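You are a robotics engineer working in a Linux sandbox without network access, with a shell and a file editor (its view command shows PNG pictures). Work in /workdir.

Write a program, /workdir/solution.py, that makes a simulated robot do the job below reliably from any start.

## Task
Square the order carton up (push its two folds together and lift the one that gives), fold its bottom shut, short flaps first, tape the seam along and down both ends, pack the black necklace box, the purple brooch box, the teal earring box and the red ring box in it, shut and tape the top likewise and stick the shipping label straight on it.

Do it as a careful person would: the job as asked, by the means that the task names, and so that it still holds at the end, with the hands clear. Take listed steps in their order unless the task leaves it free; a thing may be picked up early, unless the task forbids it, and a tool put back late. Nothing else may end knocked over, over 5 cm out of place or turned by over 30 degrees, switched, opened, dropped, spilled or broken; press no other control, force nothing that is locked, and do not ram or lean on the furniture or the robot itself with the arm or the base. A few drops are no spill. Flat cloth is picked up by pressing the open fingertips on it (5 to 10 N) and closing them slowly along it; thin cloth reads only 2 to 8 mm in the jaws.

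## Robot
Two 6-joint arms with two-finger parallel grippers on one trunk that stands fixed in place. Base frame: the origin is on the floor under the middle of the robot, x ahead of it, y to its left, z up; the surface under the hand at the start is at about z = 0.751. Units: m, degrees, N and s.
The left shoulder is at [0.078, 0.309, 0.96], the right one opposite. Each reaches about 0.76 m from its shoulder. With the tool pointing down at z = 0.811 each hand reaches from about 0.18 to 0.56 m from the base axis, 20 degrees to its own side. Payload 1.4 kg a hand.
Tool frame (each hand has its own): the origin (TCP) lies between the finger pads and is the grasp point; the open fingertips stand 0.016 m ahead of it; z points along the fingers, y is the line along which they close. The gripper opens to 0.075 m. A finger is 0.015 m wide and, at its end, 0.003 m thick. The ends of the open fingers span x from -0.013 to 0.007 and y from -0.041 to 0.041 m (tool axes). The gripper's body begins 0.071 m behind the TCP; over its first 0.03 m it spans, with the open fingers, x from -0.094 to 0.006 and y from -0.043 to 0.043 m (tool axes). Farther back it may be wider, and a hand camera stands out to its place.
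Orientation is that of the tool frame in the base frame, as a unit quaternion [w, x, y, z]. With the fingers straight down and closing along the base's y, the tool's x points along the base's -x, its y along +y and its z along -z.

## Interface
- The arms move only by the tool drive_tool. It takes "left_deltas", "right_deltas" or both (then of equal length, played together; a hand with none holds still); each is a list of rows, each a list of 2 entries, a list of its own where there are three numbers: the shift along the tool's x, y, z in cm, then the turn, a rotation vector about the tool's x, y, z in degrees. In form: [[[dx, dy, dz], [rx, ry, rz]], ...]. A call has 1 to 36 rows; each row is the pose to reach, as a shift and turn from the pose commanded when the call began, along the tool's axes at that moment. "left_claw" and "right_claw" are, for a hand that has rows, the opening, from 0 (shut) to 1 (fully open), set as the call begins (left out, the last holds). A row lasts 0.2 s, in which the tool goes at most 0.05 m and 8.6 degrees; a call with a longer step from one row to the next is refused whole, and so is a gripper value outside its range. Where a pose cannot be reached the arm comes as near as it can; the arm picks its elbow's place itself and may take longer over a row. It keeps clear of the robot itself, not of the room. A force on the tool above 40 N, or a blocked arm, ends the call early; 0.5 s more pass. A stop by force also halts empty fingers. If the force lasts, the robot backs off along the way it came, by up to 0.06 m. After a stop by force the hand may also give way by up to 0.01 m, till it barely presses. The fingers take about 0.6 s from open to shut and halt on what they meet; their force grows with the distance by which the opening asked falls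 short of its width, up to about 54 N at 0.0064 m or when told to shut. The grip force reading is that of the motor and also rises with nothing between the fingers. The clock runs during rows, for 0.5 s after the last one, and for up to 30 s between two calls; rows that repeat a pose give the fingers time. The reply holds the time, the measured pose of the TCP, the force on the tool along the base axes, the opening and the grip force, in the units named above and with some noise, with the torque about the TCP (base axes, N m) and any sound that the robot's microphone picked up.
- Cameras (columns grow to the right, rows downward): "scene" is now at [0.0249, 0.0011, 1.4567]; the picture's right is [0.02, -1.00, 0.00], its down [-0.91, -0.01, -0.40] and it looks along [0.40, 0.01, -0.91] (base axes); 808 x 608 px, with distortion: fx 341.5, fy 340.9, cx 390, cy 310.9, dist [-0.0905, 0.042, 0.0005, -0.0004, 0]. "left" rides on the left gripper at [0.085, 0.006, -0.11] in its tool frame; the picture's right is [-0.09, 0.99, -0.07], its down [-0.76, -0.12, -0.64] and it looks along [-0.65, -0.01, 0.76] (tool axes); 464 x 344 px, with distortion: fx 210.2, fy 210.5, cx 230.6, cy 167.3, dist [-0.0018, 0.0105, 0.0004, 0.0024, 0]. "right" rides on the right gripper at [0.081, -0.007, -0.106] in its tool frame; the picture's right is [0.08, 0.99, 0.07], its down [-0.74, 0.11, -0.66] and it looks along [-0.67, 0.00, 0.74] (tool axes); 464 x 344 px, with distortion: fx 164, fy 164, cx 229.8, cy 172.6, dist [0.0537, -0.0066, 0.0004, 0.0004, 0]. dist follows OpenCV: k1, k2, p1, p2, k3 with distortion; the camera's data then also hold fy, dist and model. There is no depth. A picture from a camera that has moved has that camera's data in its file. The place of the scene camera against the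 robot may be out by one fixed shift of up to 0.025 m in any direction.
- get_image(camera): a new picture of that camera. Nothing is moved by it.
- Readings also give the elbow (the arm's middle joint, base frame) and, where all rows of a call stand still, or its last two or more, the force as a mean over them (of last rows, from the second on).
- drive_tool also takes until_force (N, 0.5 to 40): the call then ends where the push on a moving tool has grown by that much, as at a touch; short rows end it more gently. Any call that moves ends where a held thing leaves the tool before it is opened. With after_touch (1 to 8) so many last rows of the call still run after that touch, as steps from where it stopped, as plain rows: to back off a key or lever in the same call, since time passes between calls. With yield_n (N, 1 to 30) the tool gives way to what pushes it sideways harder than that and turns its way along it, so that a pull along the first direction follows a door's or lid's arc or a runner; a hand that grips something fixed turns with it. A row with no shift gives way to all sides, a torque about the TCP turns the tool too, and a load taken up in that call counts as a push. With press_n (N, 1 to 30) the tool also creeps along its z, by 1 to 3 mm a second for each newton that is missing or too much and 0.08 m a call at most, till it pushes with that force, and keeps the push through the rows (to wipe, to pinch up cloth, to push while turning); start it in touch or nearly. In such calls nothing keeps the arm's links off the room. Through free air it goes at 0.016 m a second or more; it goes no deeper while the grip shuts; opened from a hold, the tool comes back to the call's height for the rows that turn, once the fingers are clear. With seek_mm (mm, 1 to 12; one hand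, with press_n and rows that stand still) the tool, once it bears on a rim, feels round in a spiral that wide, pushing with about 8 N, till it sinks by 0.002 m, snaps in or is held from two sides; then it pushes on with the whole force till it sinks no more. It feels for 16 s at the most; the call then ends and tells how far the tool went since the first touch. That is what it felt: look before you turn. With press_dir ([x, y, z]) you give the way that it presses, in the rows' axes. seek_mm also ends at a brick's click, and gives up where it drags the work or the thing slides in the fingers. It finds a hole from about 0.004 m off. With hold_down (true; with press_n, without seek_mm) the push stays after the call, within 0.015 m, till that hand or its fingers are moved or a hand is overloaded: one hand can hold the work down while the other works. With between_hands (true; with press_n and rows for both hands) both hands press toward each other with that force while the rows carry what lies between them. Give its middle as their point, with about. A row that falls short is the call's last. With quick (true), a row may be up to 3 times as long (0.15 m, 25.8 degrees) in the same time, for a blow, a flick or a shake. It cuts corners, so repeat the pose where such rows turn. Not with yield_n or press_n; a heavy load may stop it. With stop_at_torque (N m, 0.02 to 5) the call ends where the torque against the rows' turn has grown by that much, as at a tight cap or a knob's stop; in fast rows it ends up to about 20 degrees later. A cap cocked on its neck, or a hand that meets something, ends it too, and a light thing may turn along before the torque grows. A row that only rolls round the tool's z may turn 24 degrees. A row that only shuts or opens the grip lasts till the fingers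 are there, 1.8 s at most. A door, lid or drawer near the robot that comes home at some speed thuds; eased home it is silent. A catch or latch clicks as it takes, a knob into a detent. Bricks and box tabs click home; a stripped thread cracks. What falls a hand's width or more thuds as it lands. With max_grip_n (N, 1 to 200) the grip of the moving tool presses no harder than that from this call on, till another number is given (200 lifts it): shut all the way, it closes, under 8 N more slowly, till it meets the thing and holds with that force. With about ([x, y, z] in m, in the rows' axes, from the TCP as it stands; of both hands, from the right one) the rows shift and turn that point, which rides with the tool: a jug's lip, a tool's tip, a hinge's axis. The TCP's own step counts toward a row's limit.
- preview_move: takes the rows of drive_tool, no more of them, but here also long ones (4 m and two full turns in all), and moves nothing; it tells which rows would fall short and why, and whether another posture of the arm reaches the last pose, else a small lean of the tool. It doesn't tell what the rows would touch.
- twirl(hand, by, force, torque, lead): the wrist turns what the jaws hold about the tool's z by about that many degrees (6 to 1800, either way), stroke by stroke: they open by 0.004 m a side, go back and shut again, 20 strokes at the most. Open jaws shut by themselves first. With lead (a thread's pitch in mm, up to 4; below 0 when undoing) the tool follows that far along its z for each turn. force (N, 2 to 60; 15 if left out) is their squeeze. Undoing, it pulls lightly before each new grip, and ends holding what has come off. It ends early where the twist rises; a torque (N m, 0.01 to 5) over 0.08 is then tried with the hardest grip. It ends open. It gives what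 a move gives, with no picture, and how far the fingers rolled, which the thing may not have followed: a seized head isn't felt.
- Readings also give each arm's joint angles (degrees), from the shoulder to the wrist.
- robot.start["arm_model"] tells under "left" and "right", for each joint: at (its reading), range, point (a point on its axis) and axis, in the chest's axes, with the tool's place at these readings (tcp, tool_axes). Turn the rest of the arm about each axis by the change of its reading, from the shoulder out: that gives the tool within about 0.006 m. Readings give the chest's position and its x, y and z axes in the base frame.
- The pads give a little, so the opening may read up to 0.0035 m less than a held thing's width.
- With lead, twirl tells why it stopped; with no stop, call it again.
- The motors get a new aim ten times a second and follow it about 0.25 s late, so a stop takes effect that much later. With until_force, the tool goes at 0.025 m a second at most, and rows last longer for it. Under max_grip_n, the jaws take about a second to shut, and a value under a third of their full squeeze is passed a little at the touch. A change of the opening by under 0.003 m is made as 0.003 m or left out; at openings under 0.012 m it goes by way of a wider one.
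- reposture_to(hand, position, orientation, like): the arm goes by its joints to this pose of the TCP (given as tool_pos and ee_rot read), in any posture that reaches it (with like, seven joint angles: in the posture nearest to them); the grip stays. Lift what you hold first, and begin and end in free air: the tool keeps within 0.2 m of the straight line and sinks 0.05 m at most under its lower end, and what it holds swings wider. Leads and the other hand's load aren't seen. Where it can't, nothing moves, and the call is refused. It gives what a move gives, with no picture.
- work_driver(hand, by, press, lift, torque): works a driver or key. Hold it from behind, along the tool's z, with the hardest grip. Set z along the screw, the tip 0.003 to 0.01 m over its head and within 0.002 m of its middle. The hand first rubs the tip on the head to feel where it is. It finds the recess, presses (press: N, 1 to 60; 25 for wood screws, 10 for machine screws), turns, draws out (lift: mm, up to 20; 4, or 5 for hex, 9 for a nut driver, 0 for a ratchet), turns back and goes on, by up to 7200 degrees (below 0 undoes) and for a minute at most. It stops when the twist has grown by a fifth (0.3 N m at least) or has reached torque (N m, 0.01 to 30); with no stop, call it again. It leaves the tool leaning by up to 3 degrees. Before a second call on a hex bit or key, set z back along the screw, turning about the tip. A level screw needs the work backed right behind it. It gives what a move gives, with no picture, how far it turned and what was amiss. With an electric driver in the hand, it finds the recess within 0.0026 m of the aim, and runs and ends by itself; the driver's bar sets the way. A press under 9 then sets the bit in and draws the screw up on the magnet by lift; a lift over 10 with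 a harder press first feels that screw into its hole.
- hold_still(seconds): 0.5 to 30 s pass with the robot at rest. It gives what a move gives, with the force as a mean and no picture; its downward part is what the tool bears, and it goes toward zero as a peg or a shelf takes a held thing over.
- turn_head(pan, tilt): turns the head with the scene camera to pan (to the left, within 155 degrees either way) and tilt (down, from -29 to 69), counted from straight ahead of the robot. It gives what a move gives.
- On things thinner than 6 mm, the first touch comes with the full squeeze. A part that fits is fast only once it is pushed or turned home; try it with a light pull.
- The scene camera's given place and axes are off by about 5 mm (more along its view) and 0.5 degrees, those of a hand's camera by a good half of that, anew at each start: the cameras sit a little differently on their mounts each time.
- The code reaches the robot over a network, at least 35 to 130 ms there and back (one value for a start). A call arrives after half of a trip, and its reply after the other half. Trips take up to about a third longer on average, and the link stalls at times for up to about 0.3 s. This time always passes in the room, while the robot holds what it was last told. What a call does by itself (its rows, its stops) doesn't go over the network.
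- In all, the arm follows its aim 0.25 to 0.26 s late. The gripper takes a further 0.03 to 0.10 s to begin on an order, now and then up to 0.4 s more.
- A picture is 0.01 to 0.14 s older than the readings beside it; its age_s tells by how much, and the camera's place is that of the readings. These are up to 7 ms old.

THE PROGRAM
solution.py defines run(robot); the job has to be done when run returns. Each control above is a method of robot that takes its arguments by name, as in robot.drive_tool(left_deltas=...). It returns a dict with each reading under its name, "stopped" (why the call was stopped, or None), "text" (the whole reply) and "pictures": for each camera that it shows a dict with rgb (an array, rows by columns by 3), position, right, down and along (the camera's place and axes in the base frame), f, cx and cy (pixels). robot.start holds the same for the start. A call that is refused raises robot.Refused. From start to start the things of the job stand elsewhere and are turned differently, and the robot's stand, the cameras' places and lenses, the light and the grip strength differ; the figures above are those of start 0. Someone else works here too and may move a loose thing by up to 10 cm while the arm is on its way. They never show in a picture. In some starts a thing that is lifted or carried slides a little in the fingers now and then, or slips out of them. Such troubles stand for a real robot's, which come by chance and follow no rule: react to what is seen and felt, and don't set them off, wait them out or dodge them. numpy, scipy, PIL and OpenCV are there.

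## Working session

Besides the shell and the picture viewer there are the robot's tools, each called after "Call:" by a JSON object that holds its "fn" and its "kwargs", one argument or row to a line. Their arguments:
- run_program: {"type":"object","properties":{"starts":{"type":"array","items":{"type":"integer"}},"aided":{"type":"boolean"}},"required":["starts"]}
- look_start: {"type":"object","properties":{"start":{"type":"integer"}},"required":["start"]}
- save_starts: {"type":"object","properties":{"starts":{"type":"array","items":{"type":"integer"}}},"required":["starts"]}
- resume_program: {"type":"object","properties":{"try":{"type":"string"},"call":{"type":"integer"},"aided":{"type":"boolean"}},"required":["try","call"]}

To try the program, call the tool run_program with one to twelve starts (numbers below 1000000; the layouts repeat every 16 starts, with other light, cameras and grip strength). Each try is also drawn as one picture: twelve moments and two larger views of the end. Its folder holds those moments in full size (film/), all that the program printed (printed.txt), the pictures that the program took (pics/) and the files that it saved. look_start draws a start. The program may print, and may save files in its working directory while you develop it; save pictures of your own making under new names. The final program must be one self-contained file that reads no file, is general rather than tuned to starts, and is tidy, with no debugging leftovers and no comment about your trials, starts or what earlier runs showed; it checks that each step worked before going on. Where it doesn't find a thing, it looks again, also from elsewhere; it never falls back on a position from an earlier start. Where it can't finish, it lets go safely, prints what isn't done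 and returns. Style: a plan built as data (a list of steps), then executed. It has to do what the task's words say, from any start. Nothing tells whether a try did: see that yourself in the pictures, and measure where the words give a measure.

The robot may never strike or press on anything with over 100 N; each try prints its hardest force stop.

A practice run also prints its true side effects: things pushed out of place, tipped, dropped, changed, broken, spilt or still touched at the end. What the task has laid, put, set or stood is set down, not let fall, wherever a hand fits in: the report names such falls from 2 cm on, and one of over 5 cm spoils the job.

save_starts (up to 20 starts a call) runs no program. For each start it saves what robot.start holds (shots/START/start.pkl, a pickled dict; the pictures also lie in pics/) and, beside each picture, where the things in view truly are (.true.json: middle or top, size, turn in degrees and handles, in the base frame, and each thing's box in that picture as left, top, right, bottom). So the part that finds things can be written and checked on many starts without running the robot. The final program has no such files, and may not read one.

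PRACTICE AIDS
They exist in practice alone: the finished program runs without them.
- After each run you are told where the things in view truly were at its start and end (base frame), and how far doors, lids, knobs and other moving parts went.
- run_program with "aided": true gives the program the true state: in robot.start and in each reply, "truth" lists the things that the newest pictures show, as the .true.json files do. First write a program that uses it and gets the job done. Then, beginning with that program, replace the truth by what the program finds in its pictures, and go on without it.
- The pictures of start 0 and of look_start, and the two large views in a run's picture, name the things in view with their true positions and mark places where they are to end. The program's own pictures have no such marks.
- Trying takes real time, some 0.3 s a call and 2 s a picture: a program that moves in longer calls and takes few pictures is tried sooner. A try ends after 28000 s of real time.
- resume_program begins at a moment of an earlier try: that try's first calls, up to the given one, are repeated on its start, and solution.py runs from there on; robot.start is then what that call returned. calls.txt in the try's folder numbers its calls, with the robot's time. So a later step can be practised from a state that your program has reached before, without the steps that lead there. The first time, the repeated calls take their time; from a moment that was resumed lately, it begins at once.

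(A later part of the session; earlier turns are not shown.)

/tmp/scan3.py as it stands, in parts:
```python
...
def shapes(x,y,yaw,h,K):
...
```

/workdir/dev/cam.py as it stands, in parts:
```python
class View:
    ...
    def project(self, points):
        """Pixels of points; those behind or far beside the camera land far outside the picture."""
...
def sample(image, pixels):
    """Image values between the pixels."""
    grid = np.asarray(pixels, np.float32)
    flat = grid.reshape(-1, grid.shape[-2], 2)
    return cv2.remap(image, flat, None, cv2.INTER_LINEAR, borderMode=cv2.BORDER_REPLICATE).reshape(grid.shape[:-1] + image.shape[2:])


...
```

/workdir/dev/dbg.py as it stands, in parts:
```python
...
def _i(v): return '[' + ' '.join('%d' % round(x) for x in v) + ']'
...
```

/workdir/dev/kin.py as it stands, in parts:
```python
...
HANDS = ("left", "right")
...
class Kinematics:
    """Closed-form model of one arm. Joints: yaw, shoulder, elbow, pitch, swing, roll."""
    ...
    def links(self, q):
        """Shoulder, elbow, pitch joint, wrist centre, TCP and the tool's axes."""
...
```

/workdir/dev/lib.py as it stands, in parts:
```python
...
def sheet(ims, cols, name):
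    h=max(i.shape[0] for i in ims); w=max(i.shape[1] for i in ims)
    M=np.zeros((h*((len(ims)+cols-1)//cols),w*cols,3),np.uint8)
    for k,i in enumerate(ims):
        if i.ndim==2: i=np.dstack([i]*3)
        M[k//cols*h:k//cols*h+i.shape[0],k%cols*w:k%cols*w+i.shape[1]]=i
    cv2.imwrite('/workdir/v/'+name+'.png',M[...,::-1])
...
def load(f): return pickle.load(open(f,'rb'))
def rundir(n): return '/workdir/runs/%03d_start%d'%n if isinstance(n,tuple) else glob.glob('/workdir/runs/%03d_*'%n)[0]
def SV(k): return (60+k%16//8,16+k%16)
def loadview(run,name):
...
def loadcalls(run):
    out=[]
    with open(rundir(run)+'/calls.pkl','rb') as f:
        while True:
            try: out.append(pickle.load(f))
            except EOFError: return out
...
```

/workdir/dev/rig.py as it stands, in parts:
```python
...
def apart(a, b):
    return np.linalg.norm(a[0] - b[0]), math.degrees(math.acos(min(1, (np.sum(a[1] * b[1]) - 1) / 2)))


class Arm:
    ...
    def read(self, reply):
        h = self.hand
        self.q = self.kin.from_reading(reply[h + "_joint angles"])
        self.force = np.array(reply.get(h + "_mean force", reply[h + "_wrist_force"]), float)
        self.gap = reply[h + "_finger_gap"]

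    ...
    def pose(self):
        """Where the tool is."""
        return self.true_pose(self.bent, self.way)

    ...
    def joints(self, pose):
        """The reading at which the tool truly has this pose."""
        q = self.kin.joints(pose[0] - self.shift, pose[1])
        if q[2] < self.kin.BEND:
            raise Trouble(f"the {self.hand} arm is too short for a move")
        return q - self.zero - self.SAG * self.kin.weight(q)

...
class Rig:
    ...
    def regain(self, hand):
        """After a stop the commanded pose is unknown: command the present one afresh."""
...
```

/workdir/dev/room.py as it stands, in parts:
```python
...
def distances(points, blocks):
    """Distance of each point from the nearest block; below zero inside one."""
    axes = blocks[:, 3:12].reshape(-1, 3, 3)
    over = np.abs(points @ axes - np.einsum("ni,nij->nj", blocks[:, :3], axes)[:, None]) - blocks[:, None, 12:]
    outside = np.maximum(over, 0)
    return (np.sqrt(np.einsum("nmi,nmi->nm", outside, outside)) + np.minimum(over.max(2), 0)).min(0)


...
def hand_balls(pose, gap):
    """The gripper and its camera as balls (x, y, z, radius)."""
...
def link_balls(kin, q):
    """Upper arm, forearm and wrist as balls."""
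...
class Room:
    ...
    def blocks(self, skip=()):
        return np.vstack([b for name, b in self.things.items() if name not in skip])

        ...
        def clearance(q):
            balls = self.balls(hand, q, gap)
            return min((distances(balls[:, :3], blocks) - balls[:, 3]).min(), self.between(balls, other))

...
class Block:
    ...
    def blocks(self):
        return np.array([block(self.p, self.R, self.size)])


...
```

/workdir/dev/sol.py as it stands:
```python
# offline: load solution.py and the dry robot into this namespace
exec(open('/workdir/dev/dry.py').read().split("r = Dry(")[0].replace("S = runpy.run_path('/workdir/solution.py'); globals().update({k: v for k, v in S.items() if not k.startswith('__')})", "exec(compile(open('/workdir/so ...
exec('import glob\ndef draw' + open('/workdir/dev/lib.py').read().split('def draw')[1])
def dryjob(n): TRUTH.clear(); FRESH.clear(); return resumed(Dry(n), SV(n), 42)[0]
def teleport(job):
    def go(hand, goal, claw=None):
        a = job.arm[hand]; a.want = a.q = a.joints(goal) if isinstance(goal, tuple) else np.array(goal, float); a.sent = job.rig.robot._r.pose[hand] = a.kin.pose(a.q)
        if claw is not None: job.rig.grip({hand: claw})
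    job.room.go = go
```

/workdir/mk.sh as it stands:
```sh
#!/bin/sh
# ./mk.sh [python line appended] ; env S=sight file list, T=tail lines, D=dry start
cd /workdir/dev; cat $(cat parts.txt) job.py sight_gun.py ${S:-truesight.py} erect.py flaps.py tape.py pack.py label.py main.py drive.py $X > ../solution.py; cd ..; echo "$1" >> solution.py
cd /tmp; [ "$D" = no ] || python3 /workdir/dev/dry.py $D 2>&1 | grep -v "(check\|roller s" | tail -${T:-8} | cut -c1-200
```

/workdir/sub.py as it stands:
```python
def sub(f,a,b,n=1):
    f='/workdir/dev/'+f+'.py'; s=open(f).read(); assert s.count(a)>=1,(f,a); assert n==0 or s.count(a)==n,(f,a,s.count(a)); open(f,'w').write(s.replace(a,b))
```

Call:
{"fn": "run_program", "kwargs": {
  "starts": [33,34,37,38,36,39],
  "aided": true
}}

```text
start 33: the program ran to its end; ended at 778 s after 462 calls; force stops 0; side effects: none; picture: runs/067_start33/film.png
truly, at the start (base frame, m): order carton middle [0.395, -0.194, 0.748], turned -89.0 degrees; black necklace box middle [0.345, 0.16, 0.76], turned -179.0 degrees; order carton inside top [0.353, -0.194, 0.822], turned -89.0 degrees; purple brooch box middle [0.308, 0.044, 0.762], turned -125.0 degrees; teal earring box middle [0.43, 0.061, 0.761], turned -117.0 degrees; red ring box middle [0.457, 0.141, 0.766], turned -132.0 degrees; shipping label middle [0.533, 0.03, 0.822], turned -90.0 degrees; order carton left bottom flap middle [0.314, -0.162, 0.754], turned to 0.0 degrees (shut 90.0, open 0.0); order carton front bottom flap middle [0.311, -0.195, 0.748], turned to 0.0 degrees (shut 90.0, open 0.0); order carton left wall middle [0.395, -0.161, 0.754], turned to 2.0 degrees (shut 90.0, open 0.0); order carton left top flap middle [0.475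, -0.16, 0.754], turned to 0.0 degrees (shut 90.0, open 0.0); order carton back bottom flap middle [0.313, -0.34, 0.756], turned to 0.0 degrees (shut 90.0, open 0.0); order carton front top flap middle [0.479, -0.193, 0.748], turned to 0.0 degrees (shut 90.0, open 0.0); order carton back wall middle [0.397, -0.339, 0.756], turned to 178.0 degrees (shut 90.0, open 0.0); order carton back top flap middle [0.481, -0.337, 0.756], turned to 0.0 degrees (shut 90.0, open 0.0); label feeder middle [0.559, 0.03, 0.784], turned -90.0 degrees
truly, at the end (base frame, m): order carton middle [0.401, -0.265, 0.795], turned 131.0 degrees; order carton inside top [0.456, -0.216, 0.753], turned 131.0 degrees; red ring box middle [0.484, -0.277, 0.773], turned -137.0 degrees; shipping label middle [0.434, -0.232, 0.844], turned -139.0 degrees
truly, parts that move: order carton left bottom flap turns from 90 (shut) to 0 (open) degrees: 0 at the start, 0 to 165.7 on the way, 89.9 at the end; order carton front bottom flap turns from 90 (shut) to 0 (open) degrees: 0 at the start, -1.5 to 90.4 on the way, 90 at the end; order carton left wall turns from 90 (shut) to 0 (open) degrees: 2 at the start, 2 to 135 on the way, 87.9 at the end; order carton left top flap turns from 90 (shut) to 0 (open) degrees: 0 at the start, -0.8 to 128.5 on the way, 90 at the end; order carton back bottom flap turns from 90 (shut) to 0 (open) degrees: 0 at the start, -11.3 to 90.3 on the way, 90 at the end; order carton front top flap turns from 90 (shut) to 0 (open) degrees: 0 at the start, -0.7 to 90.4 on the way, 90.3 at the end; order carton back wall turns from 90 (shut) to 0 (open) degrees: 178 at the start, 45 to 178 on the way, 92.1 at the end; order carton back top flap turns from 90 (shut) to 0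 (open) degrees: 0 at the start, -2.9 to 90.3 on the way, 90.3 at the end
ALL DONE

start 34: the program ran to its end; ended at 306 s after 177 calls; force stops 0; side effects: none; picture: runs/067_start34/film.png
truly, at the start (base frame, m): order carton middle [0.402, -0.263, 0.756], turned -14.0 degrees; black necklace box middle [0.342, 0.07, 0.769], turned -110.0 degrees; order carton inside top [0.392, -0.304, 0.83], turned -14.0 degrees; purple brooch box middle [0.332, -0.029, 0.771], turned 73.0 degrees; teal earring box middle [0.425, -0.071, 0.77], turned -86.0 degrees; red ring box middle [0.472, 0.055, 0.775], turned -76.0 degrees; shipping label middle [0.575, -0.05, 0.83], turned -101.0 degrees; order carton left bottom flap middle [0.351, -0.333, 0.762], turned to 0.0 degrees (shut 90.0, open 0.0); order carton front bottom flap middle [0.381, -0.345, 0.756], turned to 0.0 degrees (shut 90.0, open 0.0); order carton left wall middle [0.37, -0.255, 0.762], turned to 2.0 degrees (shut 90.0, open 0.0); order carton left top flap middle [0.389, -0.177, 0.762], turned to 0.0 degrees (shut 90.0, open 0.0); order carton back bottom flap middle [0.522, -0.379, 0.765], turned to 0.0 degrees (shut 90.0, open 0.0); order carton front top flap middle [0.422, -0.181, 0.756], turned to 0.0 degrees (shut 90.0, open 0.0); order carton back wall middle [0.542, -0.298, 0.765], turned to 178.0 degrees (shut 90.0, open 0.0); flower brooch middle [0.557, 0.351, 0.76], turned 176.0 degrees; order carton back top flap middle [0.562, -0.216, 0.765], turned to 0.0 degrees (shut 90.0, open 0.0)
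truly, at the end (base frame, m): black necklace box middle [0.342, 0.07, 0.769], turned -110.0 degrees; teal earring box middle [0.372, 0.29, 0.77], turned -90.0 degrees; red ring box middle [0.472, 0.055, 0.775], turned -76.0 degrees; shipping label middle [0.575, -0.05, 0.83], turned -101.0 degrees
truly, parts that move: order carton left bottom flap turns from 90 (shut) to 0 (open) degrees: 0 at the start, -0.1 to 163 on the way, 88.7 at the end; order carton front bottom flap turns from 90 (shut) to 0 (open) degrees: 0 at the start, -1.5 to 90.3 on the way, 53.3 at the end; order carton left wall turns from 90 (shut) to 0 (open) degrees: 2 at the start, 2 to 135 on the way, 87.9 at the end; order carton left top flap turns from 90 (shut) to 0 (open) degrees: 0 at the start, -0.8 to 0.3 on the way, -0.7 at the end; order carton back bottom flap turns from 90 (shut) to 0 (open) degrees: 0 at the start, -11.4 to 90.3 on the way, 53.2 at the end; order carton front top flap turns from 90 (shut) to 0 (open) degrees: 0 at the start, 0 to 2 on the way, 0.4 at the end; order carton back wall turns from 90 (shut) to 0 (open) degrees: 178 at the start, 45 to 178 on the way, 92.1 at the end; order carton back top flap turns from 90 (shut) to 0 (open) degrees: 0 at the start, -1.4 to 1.2 on the way, 1.2 at the end
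TROUBLE take_gun a move was stopped (stopped in row 6 (right hand): the held thing left the tool; the commanded pose is now the measured one)

start 37: the program ran to its end; ended at 830 s after 478 calls; force stops 0; side effects: none; picture: runs/067_start37/film.png
truly, at the start (base frame, m): order carton middle [0.475, -0.264, 0.758], turned -75.0 degrees; black necklace box middle [0.454, 0.093, 0.771], turned 178.0 degrees; order carton inside top [0.435, -0.275, 0.832], turned -75.0 degrees; purple brooch box middle [0.391, -0.053, 0.773], turned -123.0 degrees; teal earring box middle [0.516, -0.046, 0.772], turned -81.0 degrees; red ring box middle [0.558, 0.049, 0.777], turned -83.0 degrees; shipping label middle [0.644, -0.043, 0.832], turned -112.0 degrees; order carton left bottom flap middle [0.389, -0.253, 0.764], turned to 0.0 degrees (shut 90.0, open 0.0); order carton front bottom flap middle [0.394, -0.286, 0.758], turned to 0.0 degrees (shut 90.0, open 0.0); order carton left wall middle [0.467, -0.232, 0.764], turned to 2.0 degrees (shut 90.0, open 0.0); order carton back bottom flap middle [0.432, -0.426, 0.767], turned to 0.0 degrees (shut 90.0, open 0.0); order carton left top flap middle [0.545, -0.211, 0.764], turned to 0.0 degrees (shut 90.0, open 0.0); order carton back wall middle [0.513, -0.404, 0.767], turned to 178.0 degrees (shut 90.0, open 0.0); order carton front top flap middle [0.557, -0.242, 0.758], turned to 0.0 degrees (shut 90.0, open 0.0); order carton back top flap middle [0.594, -0.382, 0.767], turned to 0.0 degrees (shut 90.0, open 0.0); flower brooch middle [0.652, 0.35, 0.761], turned 176.0 degrees
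truly, at the end (base frame, m): red ring box middle [0.479, -0.27, 0.783], turned 129.0 degrees; shipping label middle [0.432, -0.231, 0.854], turned -139.0 degrees
truly, parts that move: order carton left bottom flap turns from 90 (shut) to 0 (open) degrees: 0 at the start, 0 to 165.7 on the way, 89.7 at the end; order carton front bottom flap turns from 90 (shut) to 0 (open) degrees: 0 at the start, -0.8 to 90.4 on the way, 90.1 at the end; order carton left wall turns from 90 (shut) to 0 (open) degrees: 2 at the start, 2 to 135 on the way, 89.5 at the end; order carton back bottom flap turns from 90 (shut) to 0 (open) degrees: 0 at the start, -5.3 to 90.3 on the way, 90.1 at the end; order carton left top flap turns from 90 (shut) to 0 (open) degrees: 0 at the start, 0 to 128.6 on the way, 90 at the end; order carton back wall turns from 90 (shut) to 0 (open) degrees: 178 at the start, 45 to 178 on the way, 90.5 at the end; order carton front top flap turns from 90 (shut) to 0 (open) degrees: 0 at the start, -1.6 to 90.3 on the way, 90.3 at the end; order carton back top flap turns from 90 (shut) to 0 (open) degrees: 0 at the start, -5.1 to 90.3 on the way, 90.3 at the end
ALL DONE

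start 38: the program ran to its end; ended at 464 s after 277 calls; force stops 0; side effects: none; picture: runs/067_start38/film.png
truly, at the start (base frame, m): order carton middle [0.485, -0.188, 0.757], turned -92.0 degrees; black necklace box middle [0.434, 0.191, 0.77], turned -97.0 degrees; order carton inside top [0.443, -0.186, 0.831], turned -92.0 degrees; purple brooch box middle [0.436, 0.056, 0.772], turned -122.0 degrees; teal earring box middle [0.528, 0.078, 0.771], turned -124.0 degrees; red ring box middle [0.557, 0.179, 0.776], turned -98.0 degrees; shipping label middle [0.682, 0.063, 0.831], turned -100.0 degrees; order carton left bottom flap middle [0.406, -0.152, 0.763], turned to 0.0 degrees (shut 90.0, open 0.0); order carton front bottom flap middle [0.401, -0.185, 0.757], turned to 0.0 degrees (shut 90.0, open 0.0); order carton back bottom flap middle [0.396, -0.33, 0.766], turned to 0.0 degrees (shut 90.0, open 0.0); order carton left wall middle [0.487, -0.155, 0.763], turned to 2.0 degrees (shut 90.0, open 0.0); order carton back wall middle [0.48, -0.333, 0.766], turned to 178.0 degrees (shut 90.0, open 0.0); order carton left top flap middle [0.567, -0.158, 0.763], turned to 0.0 degrees (shut 90.0, open 0.0); order carton front top flap middle [0.57, -0.191, 0.757], turned to 0.0 degrees (shut 90.0, open 0.0); order carton back top flap middle [0.564, -0.336, 0.766], turned to 0.0 degrees (shut 90.0, open 0.0)
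truly, at the end (base frame, m): teal earring box middle [0.471, 0.142, 0.771], turned -123.0 degrees; red ring box middle [0.557, 0.179, 0.776], turned -98.0 degrees; shipping label middle [0.682, 0.063, 0.831], turned -100.0 degrees
truly, parts that move: order carton left bottom flap turns from 90 (shut) to 0 (open) degrees: 0 at the start, 0 to 165.3 on the way, 89.9 at the end; order carton front bottom flap turns from 90 (shut) to 0 (open) degrees: 0 at the start, -0.4 to 90.4 on the way, 90.2 at the end; order carton back bottom flap turns from 90 (shut) to 0 (open) degrees: 0 at the start, -5.9 to 90.3 on the way, 90.2 at the end; order carton left wall turns from 90 (shut) to 0 (open) degrees: 2 at the start, 2 to 135 on the way, 87.4 at the end; order carton back wall turns from 90 (shut) to 0 (open) degrees: 178 at the start, 45 to 178 on the way, 92.6 at the end; order carton left top flap turns from 90 (shut) to 0 (open) degrees: 0 at the start, 0 to 0 on the way, 0 at the end; order carton front top flap turns from 90 (shut) to 0 (open) degrees: 0 at the start, -1.4 to 1.7 on the way, 0.2 at the end; order carton back top flap turns from 90 (shut) to 0 (open) degrees: 0 at the start, -1.2 to 2 on the way, 1.4 at the end
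TROUBLE pack_box the teal earring box is not between the fingers

start 36: the program ran to its end; ended at 158 s after 94 calls; force stops 0; side effects: none; picture: runs/067_start36/film.png
truly, at the start (base frame, m): black necklace box middle [0.321, 0.123, 0.758], turned 115.0 degrees; order carton inside top [0.435, -0.195, 0.82], turned -85.0 degrees; purple brooch box middle [0.253, 0.003, 0.76], turned 168.0 degrees; teal earring box middle [0.393, 0.051, 0.759], turned -87.0 degrees; red ring box middle [0.445, 0.149, 0.764], turned -36.0 degrees; shipping label middle [0.531, 0.06, 0.82], turned -84.0 degrees; order carton left bottom flap middle [0.393, -0.166, 0.752], turned to 0.0 degrees (shut 90.0, open 0.0); order carton front bottom flap middle [0.393, -0.199, 0.746], turned to 0.0 degrees (shut 90.0, open 0.0); order carton back bottom flap middle [0.407, -0.343, 0.754], turned to 0.0 degrees (shut 90.0, open 0.0); order carton left wall middle [0.474, -0.159, 0.752], turned to 2.0 degrees (shut 90.0, open 0.0); order carton back wall middle [0.491, -0.335, 0.754], turned to 178.0 degrees (shut 90.0, open 0.0); order carton left top flap middle [0.554, -0.151, 0.752], turned to 0.0 degrees (shut 90.0, open 0.0); order carton front top flap middle [0.56, -0.183, 0.746], turned to 0.0 degrees (shut 90.0, open 0.0); order carton back top flap middle [0.574, -0.327, 0.754], turned to 0.0 degrees (shut 90.0, open 0.0); label feeder middle [0.557, 0.063, 0.782], turned -84.0 degrees; red tape gun middle [0.495, -0.516, 0.773], turned 21.0 degrees
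truly, at the end (base frame, m): order carton middle [0.452, -0.188, 0.746], turned -117.0 degrees; teal earring box middle [0.393, 0.051, 0.759], turned -87.0 degrees; red ring box middle [0.445, 0.149, 0.764], turned -36.0 degrees; shipping label middle [0.531, 0.06, 0.82], turned -84.0 degrees
truly, parts that move: order carton left bottom flap turns from 90 (shut) to 0 (open) degrees: 0 at the start, 0 to 0 on the way, 0 at the end; order carton front bottom flap turns from 90 (shut) to 0 (open) degrees: 0 at the start, 0 to 0.2 on the way, 0.2 at the end; order carton back bottom flap turns from 90 (shut) to 0 (open) degrees: 0 at the start, 0 to 0 on the way, 0 at the end; order carton left wall turns from 90 (shut) to 0 (open) degrees: 2 at the start, 2 to 92 on the way, 35.6 at the end; order carton back wall turns from 90 (shut) to 0 (open) degrees: 178 at the start, 88 to 178 on the way, 144.4 at the end; order carton left top flap turns from 90 (shut) to 0 (open) degrees: 0 at the start, 0 to 0.4 on the way, 0.4 at the end; order carton front top flap turns from 90 (shut) to 0 (open) degrees: 0 at the start, 0 to 0 on the way, 0 at the end; order carton back top flap turns from 90 (shut) to 0 (open) degrees: 0 at the start, 0 to 0.5 on the way, 0.5 at the end
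TROUBLE stand_carton_up the left arm was stopped on its way

start 39: the program ran to its end; ended at 587 s after 342 calls; force stops 0; side effects: none; picture: runs/067_start39/film.png
truly, at the start (base frame, m): order carton middle [0.462, -0.236, 0.755], turned -105.0 degrees; black necklace box middle [0.317, 0.195, 0.767], turned -85.0 degrees; order carton inside top [0.421, -0.225, 0.829], turned -105.0 degrees; purple brooch box middle [0.315, 0.069, 0.769], turned -83.0 degrees; teal earring box middle [0.455, 0.046, 0.768], turned -87.0 degrees; red ring box middle [0.437, 0.135, 0.773], turned -79.0 degrees; shipping label middle [0.57, 0.08, 0.829], turned -85.0 degrees; order carton left bottom flap middle [0.392, -0.183, 0.761], turned to 0.0 degrees (shut 90.0, open 0.0); order carton front bottom flap middle [0.381, -0.214, 0.755], turned to 0.0 degrees (shut 90.0, open 0.0); order carton left wall middle [0.47, -0.204, 0.761], turned to 2.0 degrees (shut 90.0, open 0.0); order carton back bottom flap middle [0.342, -0.353, 0.763], turned to 0.0 degrees (shut 90.0, open 0.0); flower brooch middle [0.506, 0.476, 0.758], turned -175.0 degrees; order slip middle [0.523, 0.356, 0.754], turned -37.0 degrees; order carton back wall middle [0.423, -0.376, 0.763], turned to 178.0 degrees (shut 90.0, open 0.0); order carton left top flap middle [0.548, -0.226, 0.761], turned to 0.0 degrees (shut 90.0, open 0.0); bead bracelet middle [0.517, 0.577, 0.759]
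truly, at the end (base frame, m): red ring box middle [0.542, -0.318, 0.78], turned -142.0 degrees; shipping label middle [0.57, 0.08, 0.829], turned -85.0 degrees
truly, parts that move: order carton left bottom flap turns from 90 (shut) to 0 (open) degrees: 0 at the start, 0 to 166 on the way, 89.9 at the end; order carton front bottom flap turns from 90 (shut) to 0 (open) degrees: 0 at the start, -2.2 to 90.4 on the way, 90.2 at the end; order carton left wall turns from 90 (shut) to 0 (open) degrees: 2 at the start, 2 to 135 on the way, 87.3 at the end; order carton back bottom flap turns from 90 (shut) to 0 (open) degrees: 0 at the start, -6.3 to 90.3 on the way, 90.2 at the end; order carton back wall turns from 90 (shut) to 0 (open) degrees: 178 at the start, 45 to 178 on the way, 92.7 at the end; order carton left top flap turns from 90 (shut) to 0 (open) degrees: 0 at the start, -0.2 to 49.7 on the way, 38.6 at the end; order carton front top flap turns from 90 (shut) to 0 (open) degrees: 0 at the start, -1.4 to 2 on the way, -0.3 at the end; order carton back top flap turns from 90 (shut) to 0 (open) degrees: 0 at the start, -4.2 to 1 on the way, -1.1 at the end
TROUBLE fold_short_flaps a short flap has not stayed down
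```

```bash
cd /workdir && ./lg 67/34 "3 4" 14 240; echo; ./lg 67/36 "2 0" 8 330; echo;  ./lg 67/38 "7 1" 14 200; echo; ./lg 67/39 "9 0" 22 260
```

```text
>> 3 4 take_gun
#155 t=271 r[387 -631 841] e[-1 1 -3] f[-1 0 2] g60.1
PIC 156r
#157 t=273 r[387 -632 792] e[-1 1 -1] f[0 0 1] g60.1
#158 t=274 r[387 -633 791] e[-1 0 -2] f[0 0 0] g21.8 gun[0.427,-0.607,0.784] y10 t0
#159 t=275 r[388 -632 791] e[-1 1 -2] f[-1 0 1] g35.9
#160 t=276 r[387 -633 777] e[-2 -1 4] f[1 0 -1] g35.9 gun[0.426,-0.606,0.786] y11 t3
#161 t=278 r[387 -633 777] e[-1 -1 4] f[1 0 -1] g22.0 gun[0.428,-0.608,0.786] y10 t3
#162 t=280 r[400 -639 873] e[12 -6 -1] f[-4 2 -2] g0.0 stopped in row 6 (right hand): the held thing left the tool; the commanded pose is now the measured one fbf=79 gun[0.43,-0.607,0.784] y11 t0 kbf=78 lbf=89 rbf=89
#163 t=280 r[400 -640 873] e[-1 0 -2] f[0 0 -6] g0.0
TROUBLE take_gun a move was stopped (stopped in row 6 (right hand): the held thing left the tool; the commanded pose is now the measured one) [1857, 1203] job.move({"right": raised(pose, 0.1)}, step=0.015)
PIC 164s
>> end
#165 t=282 r[409 -639 886] e[8 1 11] f[0 -1 -4] g0.0

>> 2 0 stand_carton_up
 grasp [ 58.043 19.315 6.34 -0.06 0.403 -0.195 -53.476]
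#79 t=134 l[308 -88 1133] e[27 118 294] f[0 1 0] g58.0
#80 t=136 l[288 -191 842] e[7 15 3] f[6 -20 -5] g58.0 left hand out of reach, approached as far as the arm can: row 8 (row 8: the arm would meet the robot's body; short by 0.015 m and 6.0 degrees)
#81 t=137 l[288 -191 842] e[1 1 0] f[0 0 0] g58.0
#82 t=137 l[288 -193 845] e[7 13 6] f[6 -19 -5] g58.0 left hand out of reach, approached as far as the arm can: row 1 (row 1: the arm would meet the robot's body; short by 0.015 m and 5.0 degrees)
#83 t=138 l[288 -193 845] e[1 1 0] f[0 0 0] g58.0
TROUBLE stand_carton_up the left arm was stopped on its way [1539, 1206] job.go("left", way[0], FLAP_GAP)

>> 7 1 pack_box
PIC 262s
#263 t=439 l[526 79 842] e[2 0 -1] f[0 0 1] g72.1
PIC 264l
#265 t=441 l[524 78 782] e[0 0 -1] f[1 0 -2] g72.1
#266 t=446 l[523 81 779] e[-1 2 -5] f[0 0 0] g0.3
TROUBLE pack_box the teal earring box is not between the fingers [2046, 2016] move_box(job, name, [0.39, job.carton.p[1] + 0.23, 130], handy=True)
PIC 267s
>> end
#268 t=447 r[255 -510 1022] e[-2 -1 1] f[0 0 0] g25.2
#269 t=448 r[255 -510 1022] e[-1 -1 2] f[0 0 0] g40.3
#270 t=450 r[221 -476 1056] e[0 -2 -1] f[0 1 1] g40.3
#271 t=451 l[523 80 779] e[-1 2 -5] f[0 0 0] g0.3
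#272 t=452 l[523 80 779] e[-1 2 -5] f[0 0 0] g15.4

>> 9 0 place_carton
 by right 0 1 [25. 0. 1.1] 0.0
#315 t=537 r[337 -337 950] e[0 -1 -1] f[0 0 0] g40.2
#316 t=538 r[337 -336 908] e[0 0 0] f[0 0 0] g40.2
#317 t=540 r[338 -336 908] e[1 0 -1] f[0 0 0] g2.0 ftf=-1
#318 t=542 r[401 -264 906] e[-5 -2 -2] f[1 0 0] g2.0 C[0.402,-0.265,0.802] y132 t90 ftf=0
#319 t=543 r[401 -264 906] e[-5 -2 -2] f[1 0 0] g25.0
#320 t=544 r[406 -262 949] e[0 0 -1] f[-1 0 2] g25.0
#321 t=546 r[259 -509 1019] e[0 0 -1] f[0 0 1] g25.0
PIC 322s
 carton [ 0.451 -0.212 0.8 ] -48.1 up 1.00 92.7 [ 0.5 -0.1 -1.1 1.2] [90.2 89.9 90.2 89.9]
>> 9 1 fold_short_flaps
 tune fold_short_flaps [41 -2 -1 -5 -2 5 0.005] 3.2 3:rsnug1@137
#323 t=553 l[353 -112 940] e[-1 1 0] f[0 0 0] g0.0
#324 t=555 r[513 -330 942] e[-2 1 -2] f[0 0 1] g0.0
#325 t=556 l[362 -122 905] e[-2 2 -3] f[0 0 0] g0.0 r[505 -321 911] e[1 -1 0] f[0 0 0] g0.0
#326 t=560 l[390 -149 830] e[-8 11 6] f[1 -1 -6] g0.0 r[481 -286 822] e[2 -10 -7] f[1 0 -1] g0.0 C[0.445,-0.29,0.802] y125 t90 ftf=1 ltf=50 rtf=9
#327 t=562 l[400 -161 830] e[-5 6 -7] f[0 -1 0] g0.0 r[479 -272 834] e[2 0 -2] f[0 0 1] g0.0 C[0.457,-0.302,0.802] y127 t90 ltf=39 rtf=4
#328 t=564 l[354 -114 938] e[0 -1 -2] f[-1 1 1] g0.0 r[514 -331 942] e[-1 0 -2] f[-1 0 1] g0.0 ftf=0 rtf=1.3
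#329 t=568 l[320 424 1020] e[1 -3 0] f[0 0 0] g0.0
#330 t=570 r[261 -510 1020] e[2 -1 1] f[0 0 0] g0.0
PIC 331s
```

```bash
cd /workdir && grep -l "meet the robot" runs/0[3-6]*/log.txt | head -20; cat > /tmp/a.py <<'E'
exec(open('/workdir/dev/sol.py').read())
job=dryjob(4); B=np.array(job.room.things['robot'][:1])
for d in sorted(glob.glob('/workdir/runs/0[3-6]*_start*')):
    if not os.path.exists(d+'/calls.pkl'): continue
    n,s=os.path.basename(d).split('_start'); best=[]
    for c in loadcalls((int(n),int(s))):
        for h in HANDS:
            if h+'_deltas' not in c['call'] or c['call'][h+'_deltas']==0: continue
            a=c['arms'][h]; K=Kinematics(h); hit="robot's body" in c['reply']['text']
            if not hit and int(n)<62: continue
            out=[]
            for q in (K.joints(*a['sent']),a['q']):
                b=np.vstack([link_balls(K,q),hand_balls(K.pose(q),a['gap'])]); dd=distances(b[:,:3],B)-b[:,3]; i=dd.argmin(); out.append('%.0f@%d%s'%(1000*dd[i],i,_i(1000*b[i])))
            L=K.links(a['q']); dev=apart(a['sent'],K.pose(a['q']))
            best.append((dd[i]-hit,'%s %s #%d %s %s %s pitch%s wrist%s dev %.0f'%(n,s,c['n'],h,hit,out,_i(1000*L[2]),_i(1000*L[3]),1000*dev[0])))
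    if best and min(best)[0]<0.035: print(min(best)[1])
E
python3 /tmp/a.py
```

```text
runs/062_start1/log.txt
runs/067_start36/log.txt
062 1 #70 left True ['-5@446[176 -116 842 21]', '-5@446[176 -116 875 21]'] pitch[239 -5 1032] wrist[252 -28 962] dev 32
062 3 #59 left False ['-1@12[188 -50 933 42]', '3@12[188 -48 938 42]'] pitch[188 -48 938] wrist[211 -110 905] dev 4
062 5 #43 left False ['32@0[107 156 975 40]', '31@0[107 156 974 40]'] pitch[225 -206 953] wrist[246 -268 918] dev 4
063 0 #90 left False ['15@12[196 -100 947 42]', '23@12[197 -102 957 42]'] pitch[197 -102 957] wrist[218 -163 921] dev 11
063 1 #47 right False ['25@446[202 -365 922 21]', '28@446[204 -365 925 21]'] pitch[275 -247 1043] wrist[276 -246 969] dev 5
063 11 #65 left False ['19@12[212 41 934 42]', '23@12[213 38 941 42]'] pitch[213 38 941] wrist[248 -21 913] dev 8
063 2 #85 left False ['26@12[205 -166 954 42]', '26@360[186 -304 861 0]'] pitch[204 -169 964] wrist[223 -230 928] dev 14
063 5 #71 left False ['10@12[206 -159 927 42]', '18@12[209 -162 938 42]'] pitch[209 -162 938] wrist[230 -227 910] dev 18
063 8 #43 right False ['22@446[203 -363 892 21]', '19@446[200 -369 905 21]'] pitch[276 -247 1006] wrist[275 -247 932] dev 20
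064 0 #84 left False ['23@12[213 -89 940 42]', '26@12[213 -89 945 42]'] pitch[213 -89 945] wrist[238 -151 914] dev 5
064 5 #86 left False ['29@12[223 -146 937 42]', '33@12[224 -145 942 42]'] pitch[224 -145 942] wrist[248 -211 919] dev 4
065 0 #367 left False ['20@10[219 1 917 41]', '23@12[225 -10 898 42]'] pitch[225 -10 898] wrist[259 -75 893] dev 44
066 33 #69 left False ['1@360[161 -210 848 0]', '4@360[164 -212 855 0]'] pitch[179 -73 952] wrist[199 -137 921] dev 8
066 34 #96 left False ['1@441[192 -250 908 31]', '5@441[191 -252 920 31]'] pitch[180 -196 953] wrist[195 -259 916] dev 13
066 37 #86 left False ['23@12[217 -171 934 42]', '26@12[216 -170 942 42]'] pitch[216 -170 942] wrist[238 -237 917] dev 7
066 38 #59 left False ['11@12[207 -91 929 42]', '13@12[206 -90 933 42]'] pitch[206 -90 933] wrist[230 -155 908] dev 3
066 43 #367 left False ['22@12[224 -28 890 42]', '24@12[226 -32 907 42]'] pitch[226 -32 907] wrist[259 -98 904] dev 44
066 44 #403 right False ['1@446[169 -158 923 21]', '-7@446[174 -136 907 21]'] pitch[95 -103 1015] wrist[107 -35 988] dev 34
067 33 #225 left False ['8@446[189 20 886 21]', '7@446[188 18 892 21]'] pitch[292 -62 1018] wrist[295 -66 944] dev 8
067 34 #96 left False ['4@12[190 -168 939 42]', '8@12[187 -168 945 42]'] pitch[187 -168 945] wrist[205 -232 914] dev 6
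067 36 #80 left True ['-2@193[158 -154 833 0]', '3@193[163 -141 849 0]'] pitch[190 13 964] wrist[218 -49 936] dev 19
067 37 #419 right False ['11@446[187 -161 920 21]', '10@446[191 -140 905 21]'] pitch[110 -107 1019] wrist[127 -40 990] dev 33
067 38 #59 left False ['17@12[213 -87 930 42]', '15@12[210 -86 931 42]'] pitch[210 -86 931] wrist[236 -153 911] dev 4
067 39 #59 left False ['19@12[208 -88 941 42]', '27@12[210 -91 950 42]'] pitch[210 -91 950] wrist[234 -153 917] dev 13
```

```bash
cd /workdir && cat > /tmp/e.py <<'E'
from sub import sub
sub('room', '''    @staticmethod
    def between(a, b):''', '''    def clearance(self, hand, q, gap, blocks):
        """An arm's balls and their distance from some blocks. The robot judges the way to its own body by its readings."""
        balls = self.balls(hand, q, gap)
        clear = (distances(balls[:, :3], blocks) - balls[:, 3]).min()
        if clear < 0.04:
            read = hand_balls(self.rig.arm[hand].kin.pose(q), gap)
            clear = min(clear, (distances(read[:, :3], np.array(self.things["robot"])) - read[:, 3]).min())
        return balls, clear

    @staticmethod
    def between(a, b):''')
sub('room', '''            balls = self.balls(hand, arm.joints(pose), gap[hand] if isinstance(gap, dict) else gap)
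            shapes.append(balls)
            cost += 4 * max(0, 1 - (distances(balls[:, :3], blocks) - balls[:, 3]).min() / want) ** 2
''', '''            balls, clear = self.clearance(hand, arm.joints(pose), gap[hand] if isinstance(gap, dict) else gap, blocks)
            shapes.append(balls)
            cost += 4 * max(0, 1 - clear / want) ** 2
''')
sub('room', '''            balls = self.balls(hand, q, gap)
            return min((distances(balls[:, :3], blocks) - balls[:, 3]).min(), self.between(balls, other))
''', '''            balls, clear = self.clearance(hand, q, gap, blocks)
            return min(clear, self.between(balls, other))
''')
sub('rig', '''            for h in poses:
                self.regain(h)''', '''            for h in HANDS:
                self.regain(h)''')
E
PYTHONPATH=. python3 /tmp/e.py && D=4 T=40 ./mk.sh | grep -v "^>>" | head -5; cat sh.py; grep -E "^>>|^PIC" runs/067_start33/log.txt | awk '{ if ($1==">>") printf "\n%s%s %s:", $2,$3,$4; else printf " %s", $2 }' | tail -n +3 | grep -v ":$" | tr '\n' ';'
```

```text
   by left 0 1 [55.   0.   1.1] 0.0
   WATCH rm3@1932
   by right 0 1 [25.   0.   1.1] 0.0
  packed black necklace box [-441 -29 -35] yaw -74 0
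  packed purple brooch box [-333 -115 -33] yaw -21 0
#!/usr/bin/env python3
# ./sh.py run cols scale name[:x0,y0,x1,y1][:r] ...   -> v/m.png
import sys, glob, cv2, numpy as np
run, cols, sc = sys.argv[1], int(sys.argv[2]), float(sys.argv[3])
d = sorted(glob.glob('/workdir/runs/*'))[-1] if run == '-' else glob.glob('/workdir/runs/%03d_start%s' % (int(run.split('/')[0]), (run.split('/') + ['*'])[1]))[0]
ims = []
for a in sys.argv[4:]:
    p = a.split(':')
    for f in sorted(glob.glob(d + '/' + p[0] + '.png')):
        im = cv2.imread(f)
        for o in p[1:]:
            if o == 'r': im = im[::-1, ::-1]
            else: x0, y0, x1, y1 = map(int, o.split(',')); im = im[y0:y1, x0:x1]
        im = cv2.resize(im, None, fx=sc, fy=sc, interpolation=cv2.INTER_CUBIC if sc > 1 else cv2.INTER_AREA)
        cv2.putText(im, f.split('/')[-1][:-4], (3, 14), 0, 0.5, (0, 255, 255), 1); ims.append(im)
h = max(i.shape[0] for i in ims); w = max(i.shape[1] for i in ims)
M = np.zeros((h * ((len(ims) + cols - 1) // cols), w * cols, 3), np.uint8)
for k, i in enumerate(ims): M[k // cols * h:k // cols * h + i.shape[0], k % cols * w:k % cols * w + i.shape[1]] = i
cv2.imwrite('/workdir/v/m.png', M); print(M.shape)
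10 place_flat_carton: 046s 051s;11 open_carton: 054s 068s;20 stand_carton_up: 077s;21 square_carton: 088s 099s;30 fold_short_flaps: 108s;31 place_carton: 116s;33 fold_long_flaps: 138s;34 take_gun: 140r;35 tape_seam: 147r 150r 157r 166r 169r;36 put_gun_back: 181r 190s;37 check_shut: 191s;40 turn_carton_over: 209s;50 place_carton: 217s;51 pack_box: 218s 220l 229s 230s 232r 248r;61 pack_box: 250s 251s 253r 262r;70 place_carton: 271s;71 pack_box: 272s 273s 275r 288r;81 pack_box: 290s 292l 301s 302s 304r 313r;90 place_carton: 322s;91 fold_short_flaps: 331s;92 trap_short_flaps: 346s;93 fold_long_flaps: 366s;94 take_gun: 368r;95 tape_seam: 375r 378r 385r 394r 397r;96 put_gun_back: 409r 418s;97 check_shut: 419s;100 stick_label: 420s 421s 423s 431s 433s 435s 451s;110 straighten_gun: 452s;
```

```bash
cd /workdir && C=230,130,580,460; ./sh.py 67/33 4 1.2 042s:$C 054s:$C 068s:$C 077s:$C 099s:$C 116s:$C 138s:$C 191s:$C 209s:$C 302s:$C 331s:$C 346s:$C 366s:$C 419s:$C 431s:$C 451s:$C; ls runs/067_start33/03*s.png runs/067_start33/04*s.png
```

```text
(1584, 1680, 3)
runs/067_start33/039s.png
runs/067_start33/046s.png
```

View /workdir/v/m.png

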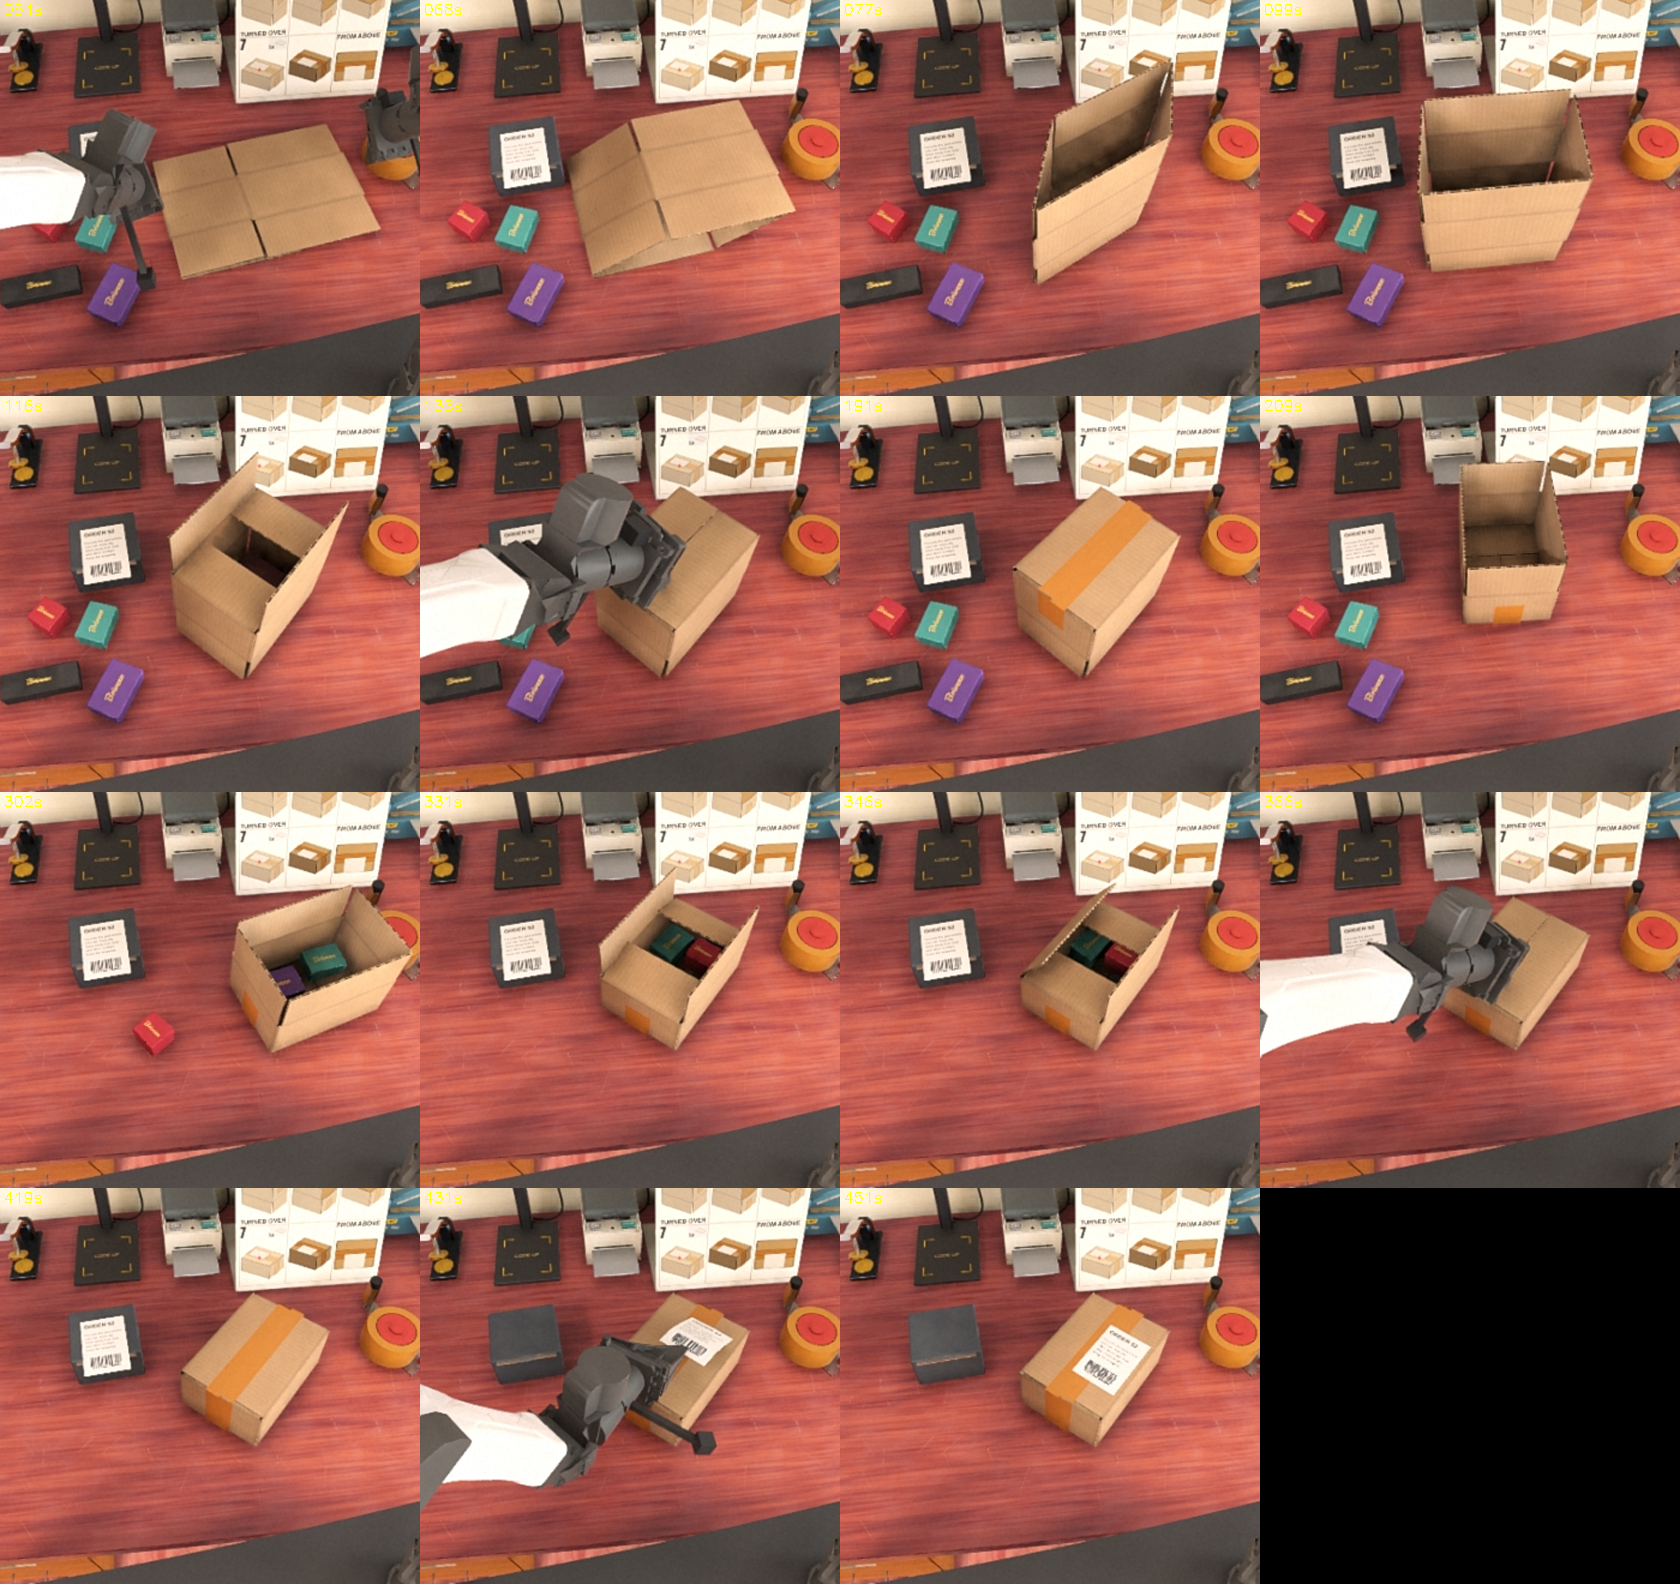

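```bash
cd /workdir && cat > /tmp/a.py <<'E'
exec(open('/workdir/dev/sol.py').read())
ims=[]
for k in range(16):
    v=loadview(SV(k),'039s'); z=load(rundir(SV(k))+'/ck42.pk')['extra']['z0']
    A,B=np.meshgrid(np.arange(0.55,-0.8,-0.0033),np.arange(0.85,0.15,-0.0033))
    ims.append(sample(v.rgb,v.project(np.dstack([B,A,0*A+z]))))
sheet(ims,4,'m')
E
python3 /tmp/a.py
```

```text
(no output)
```

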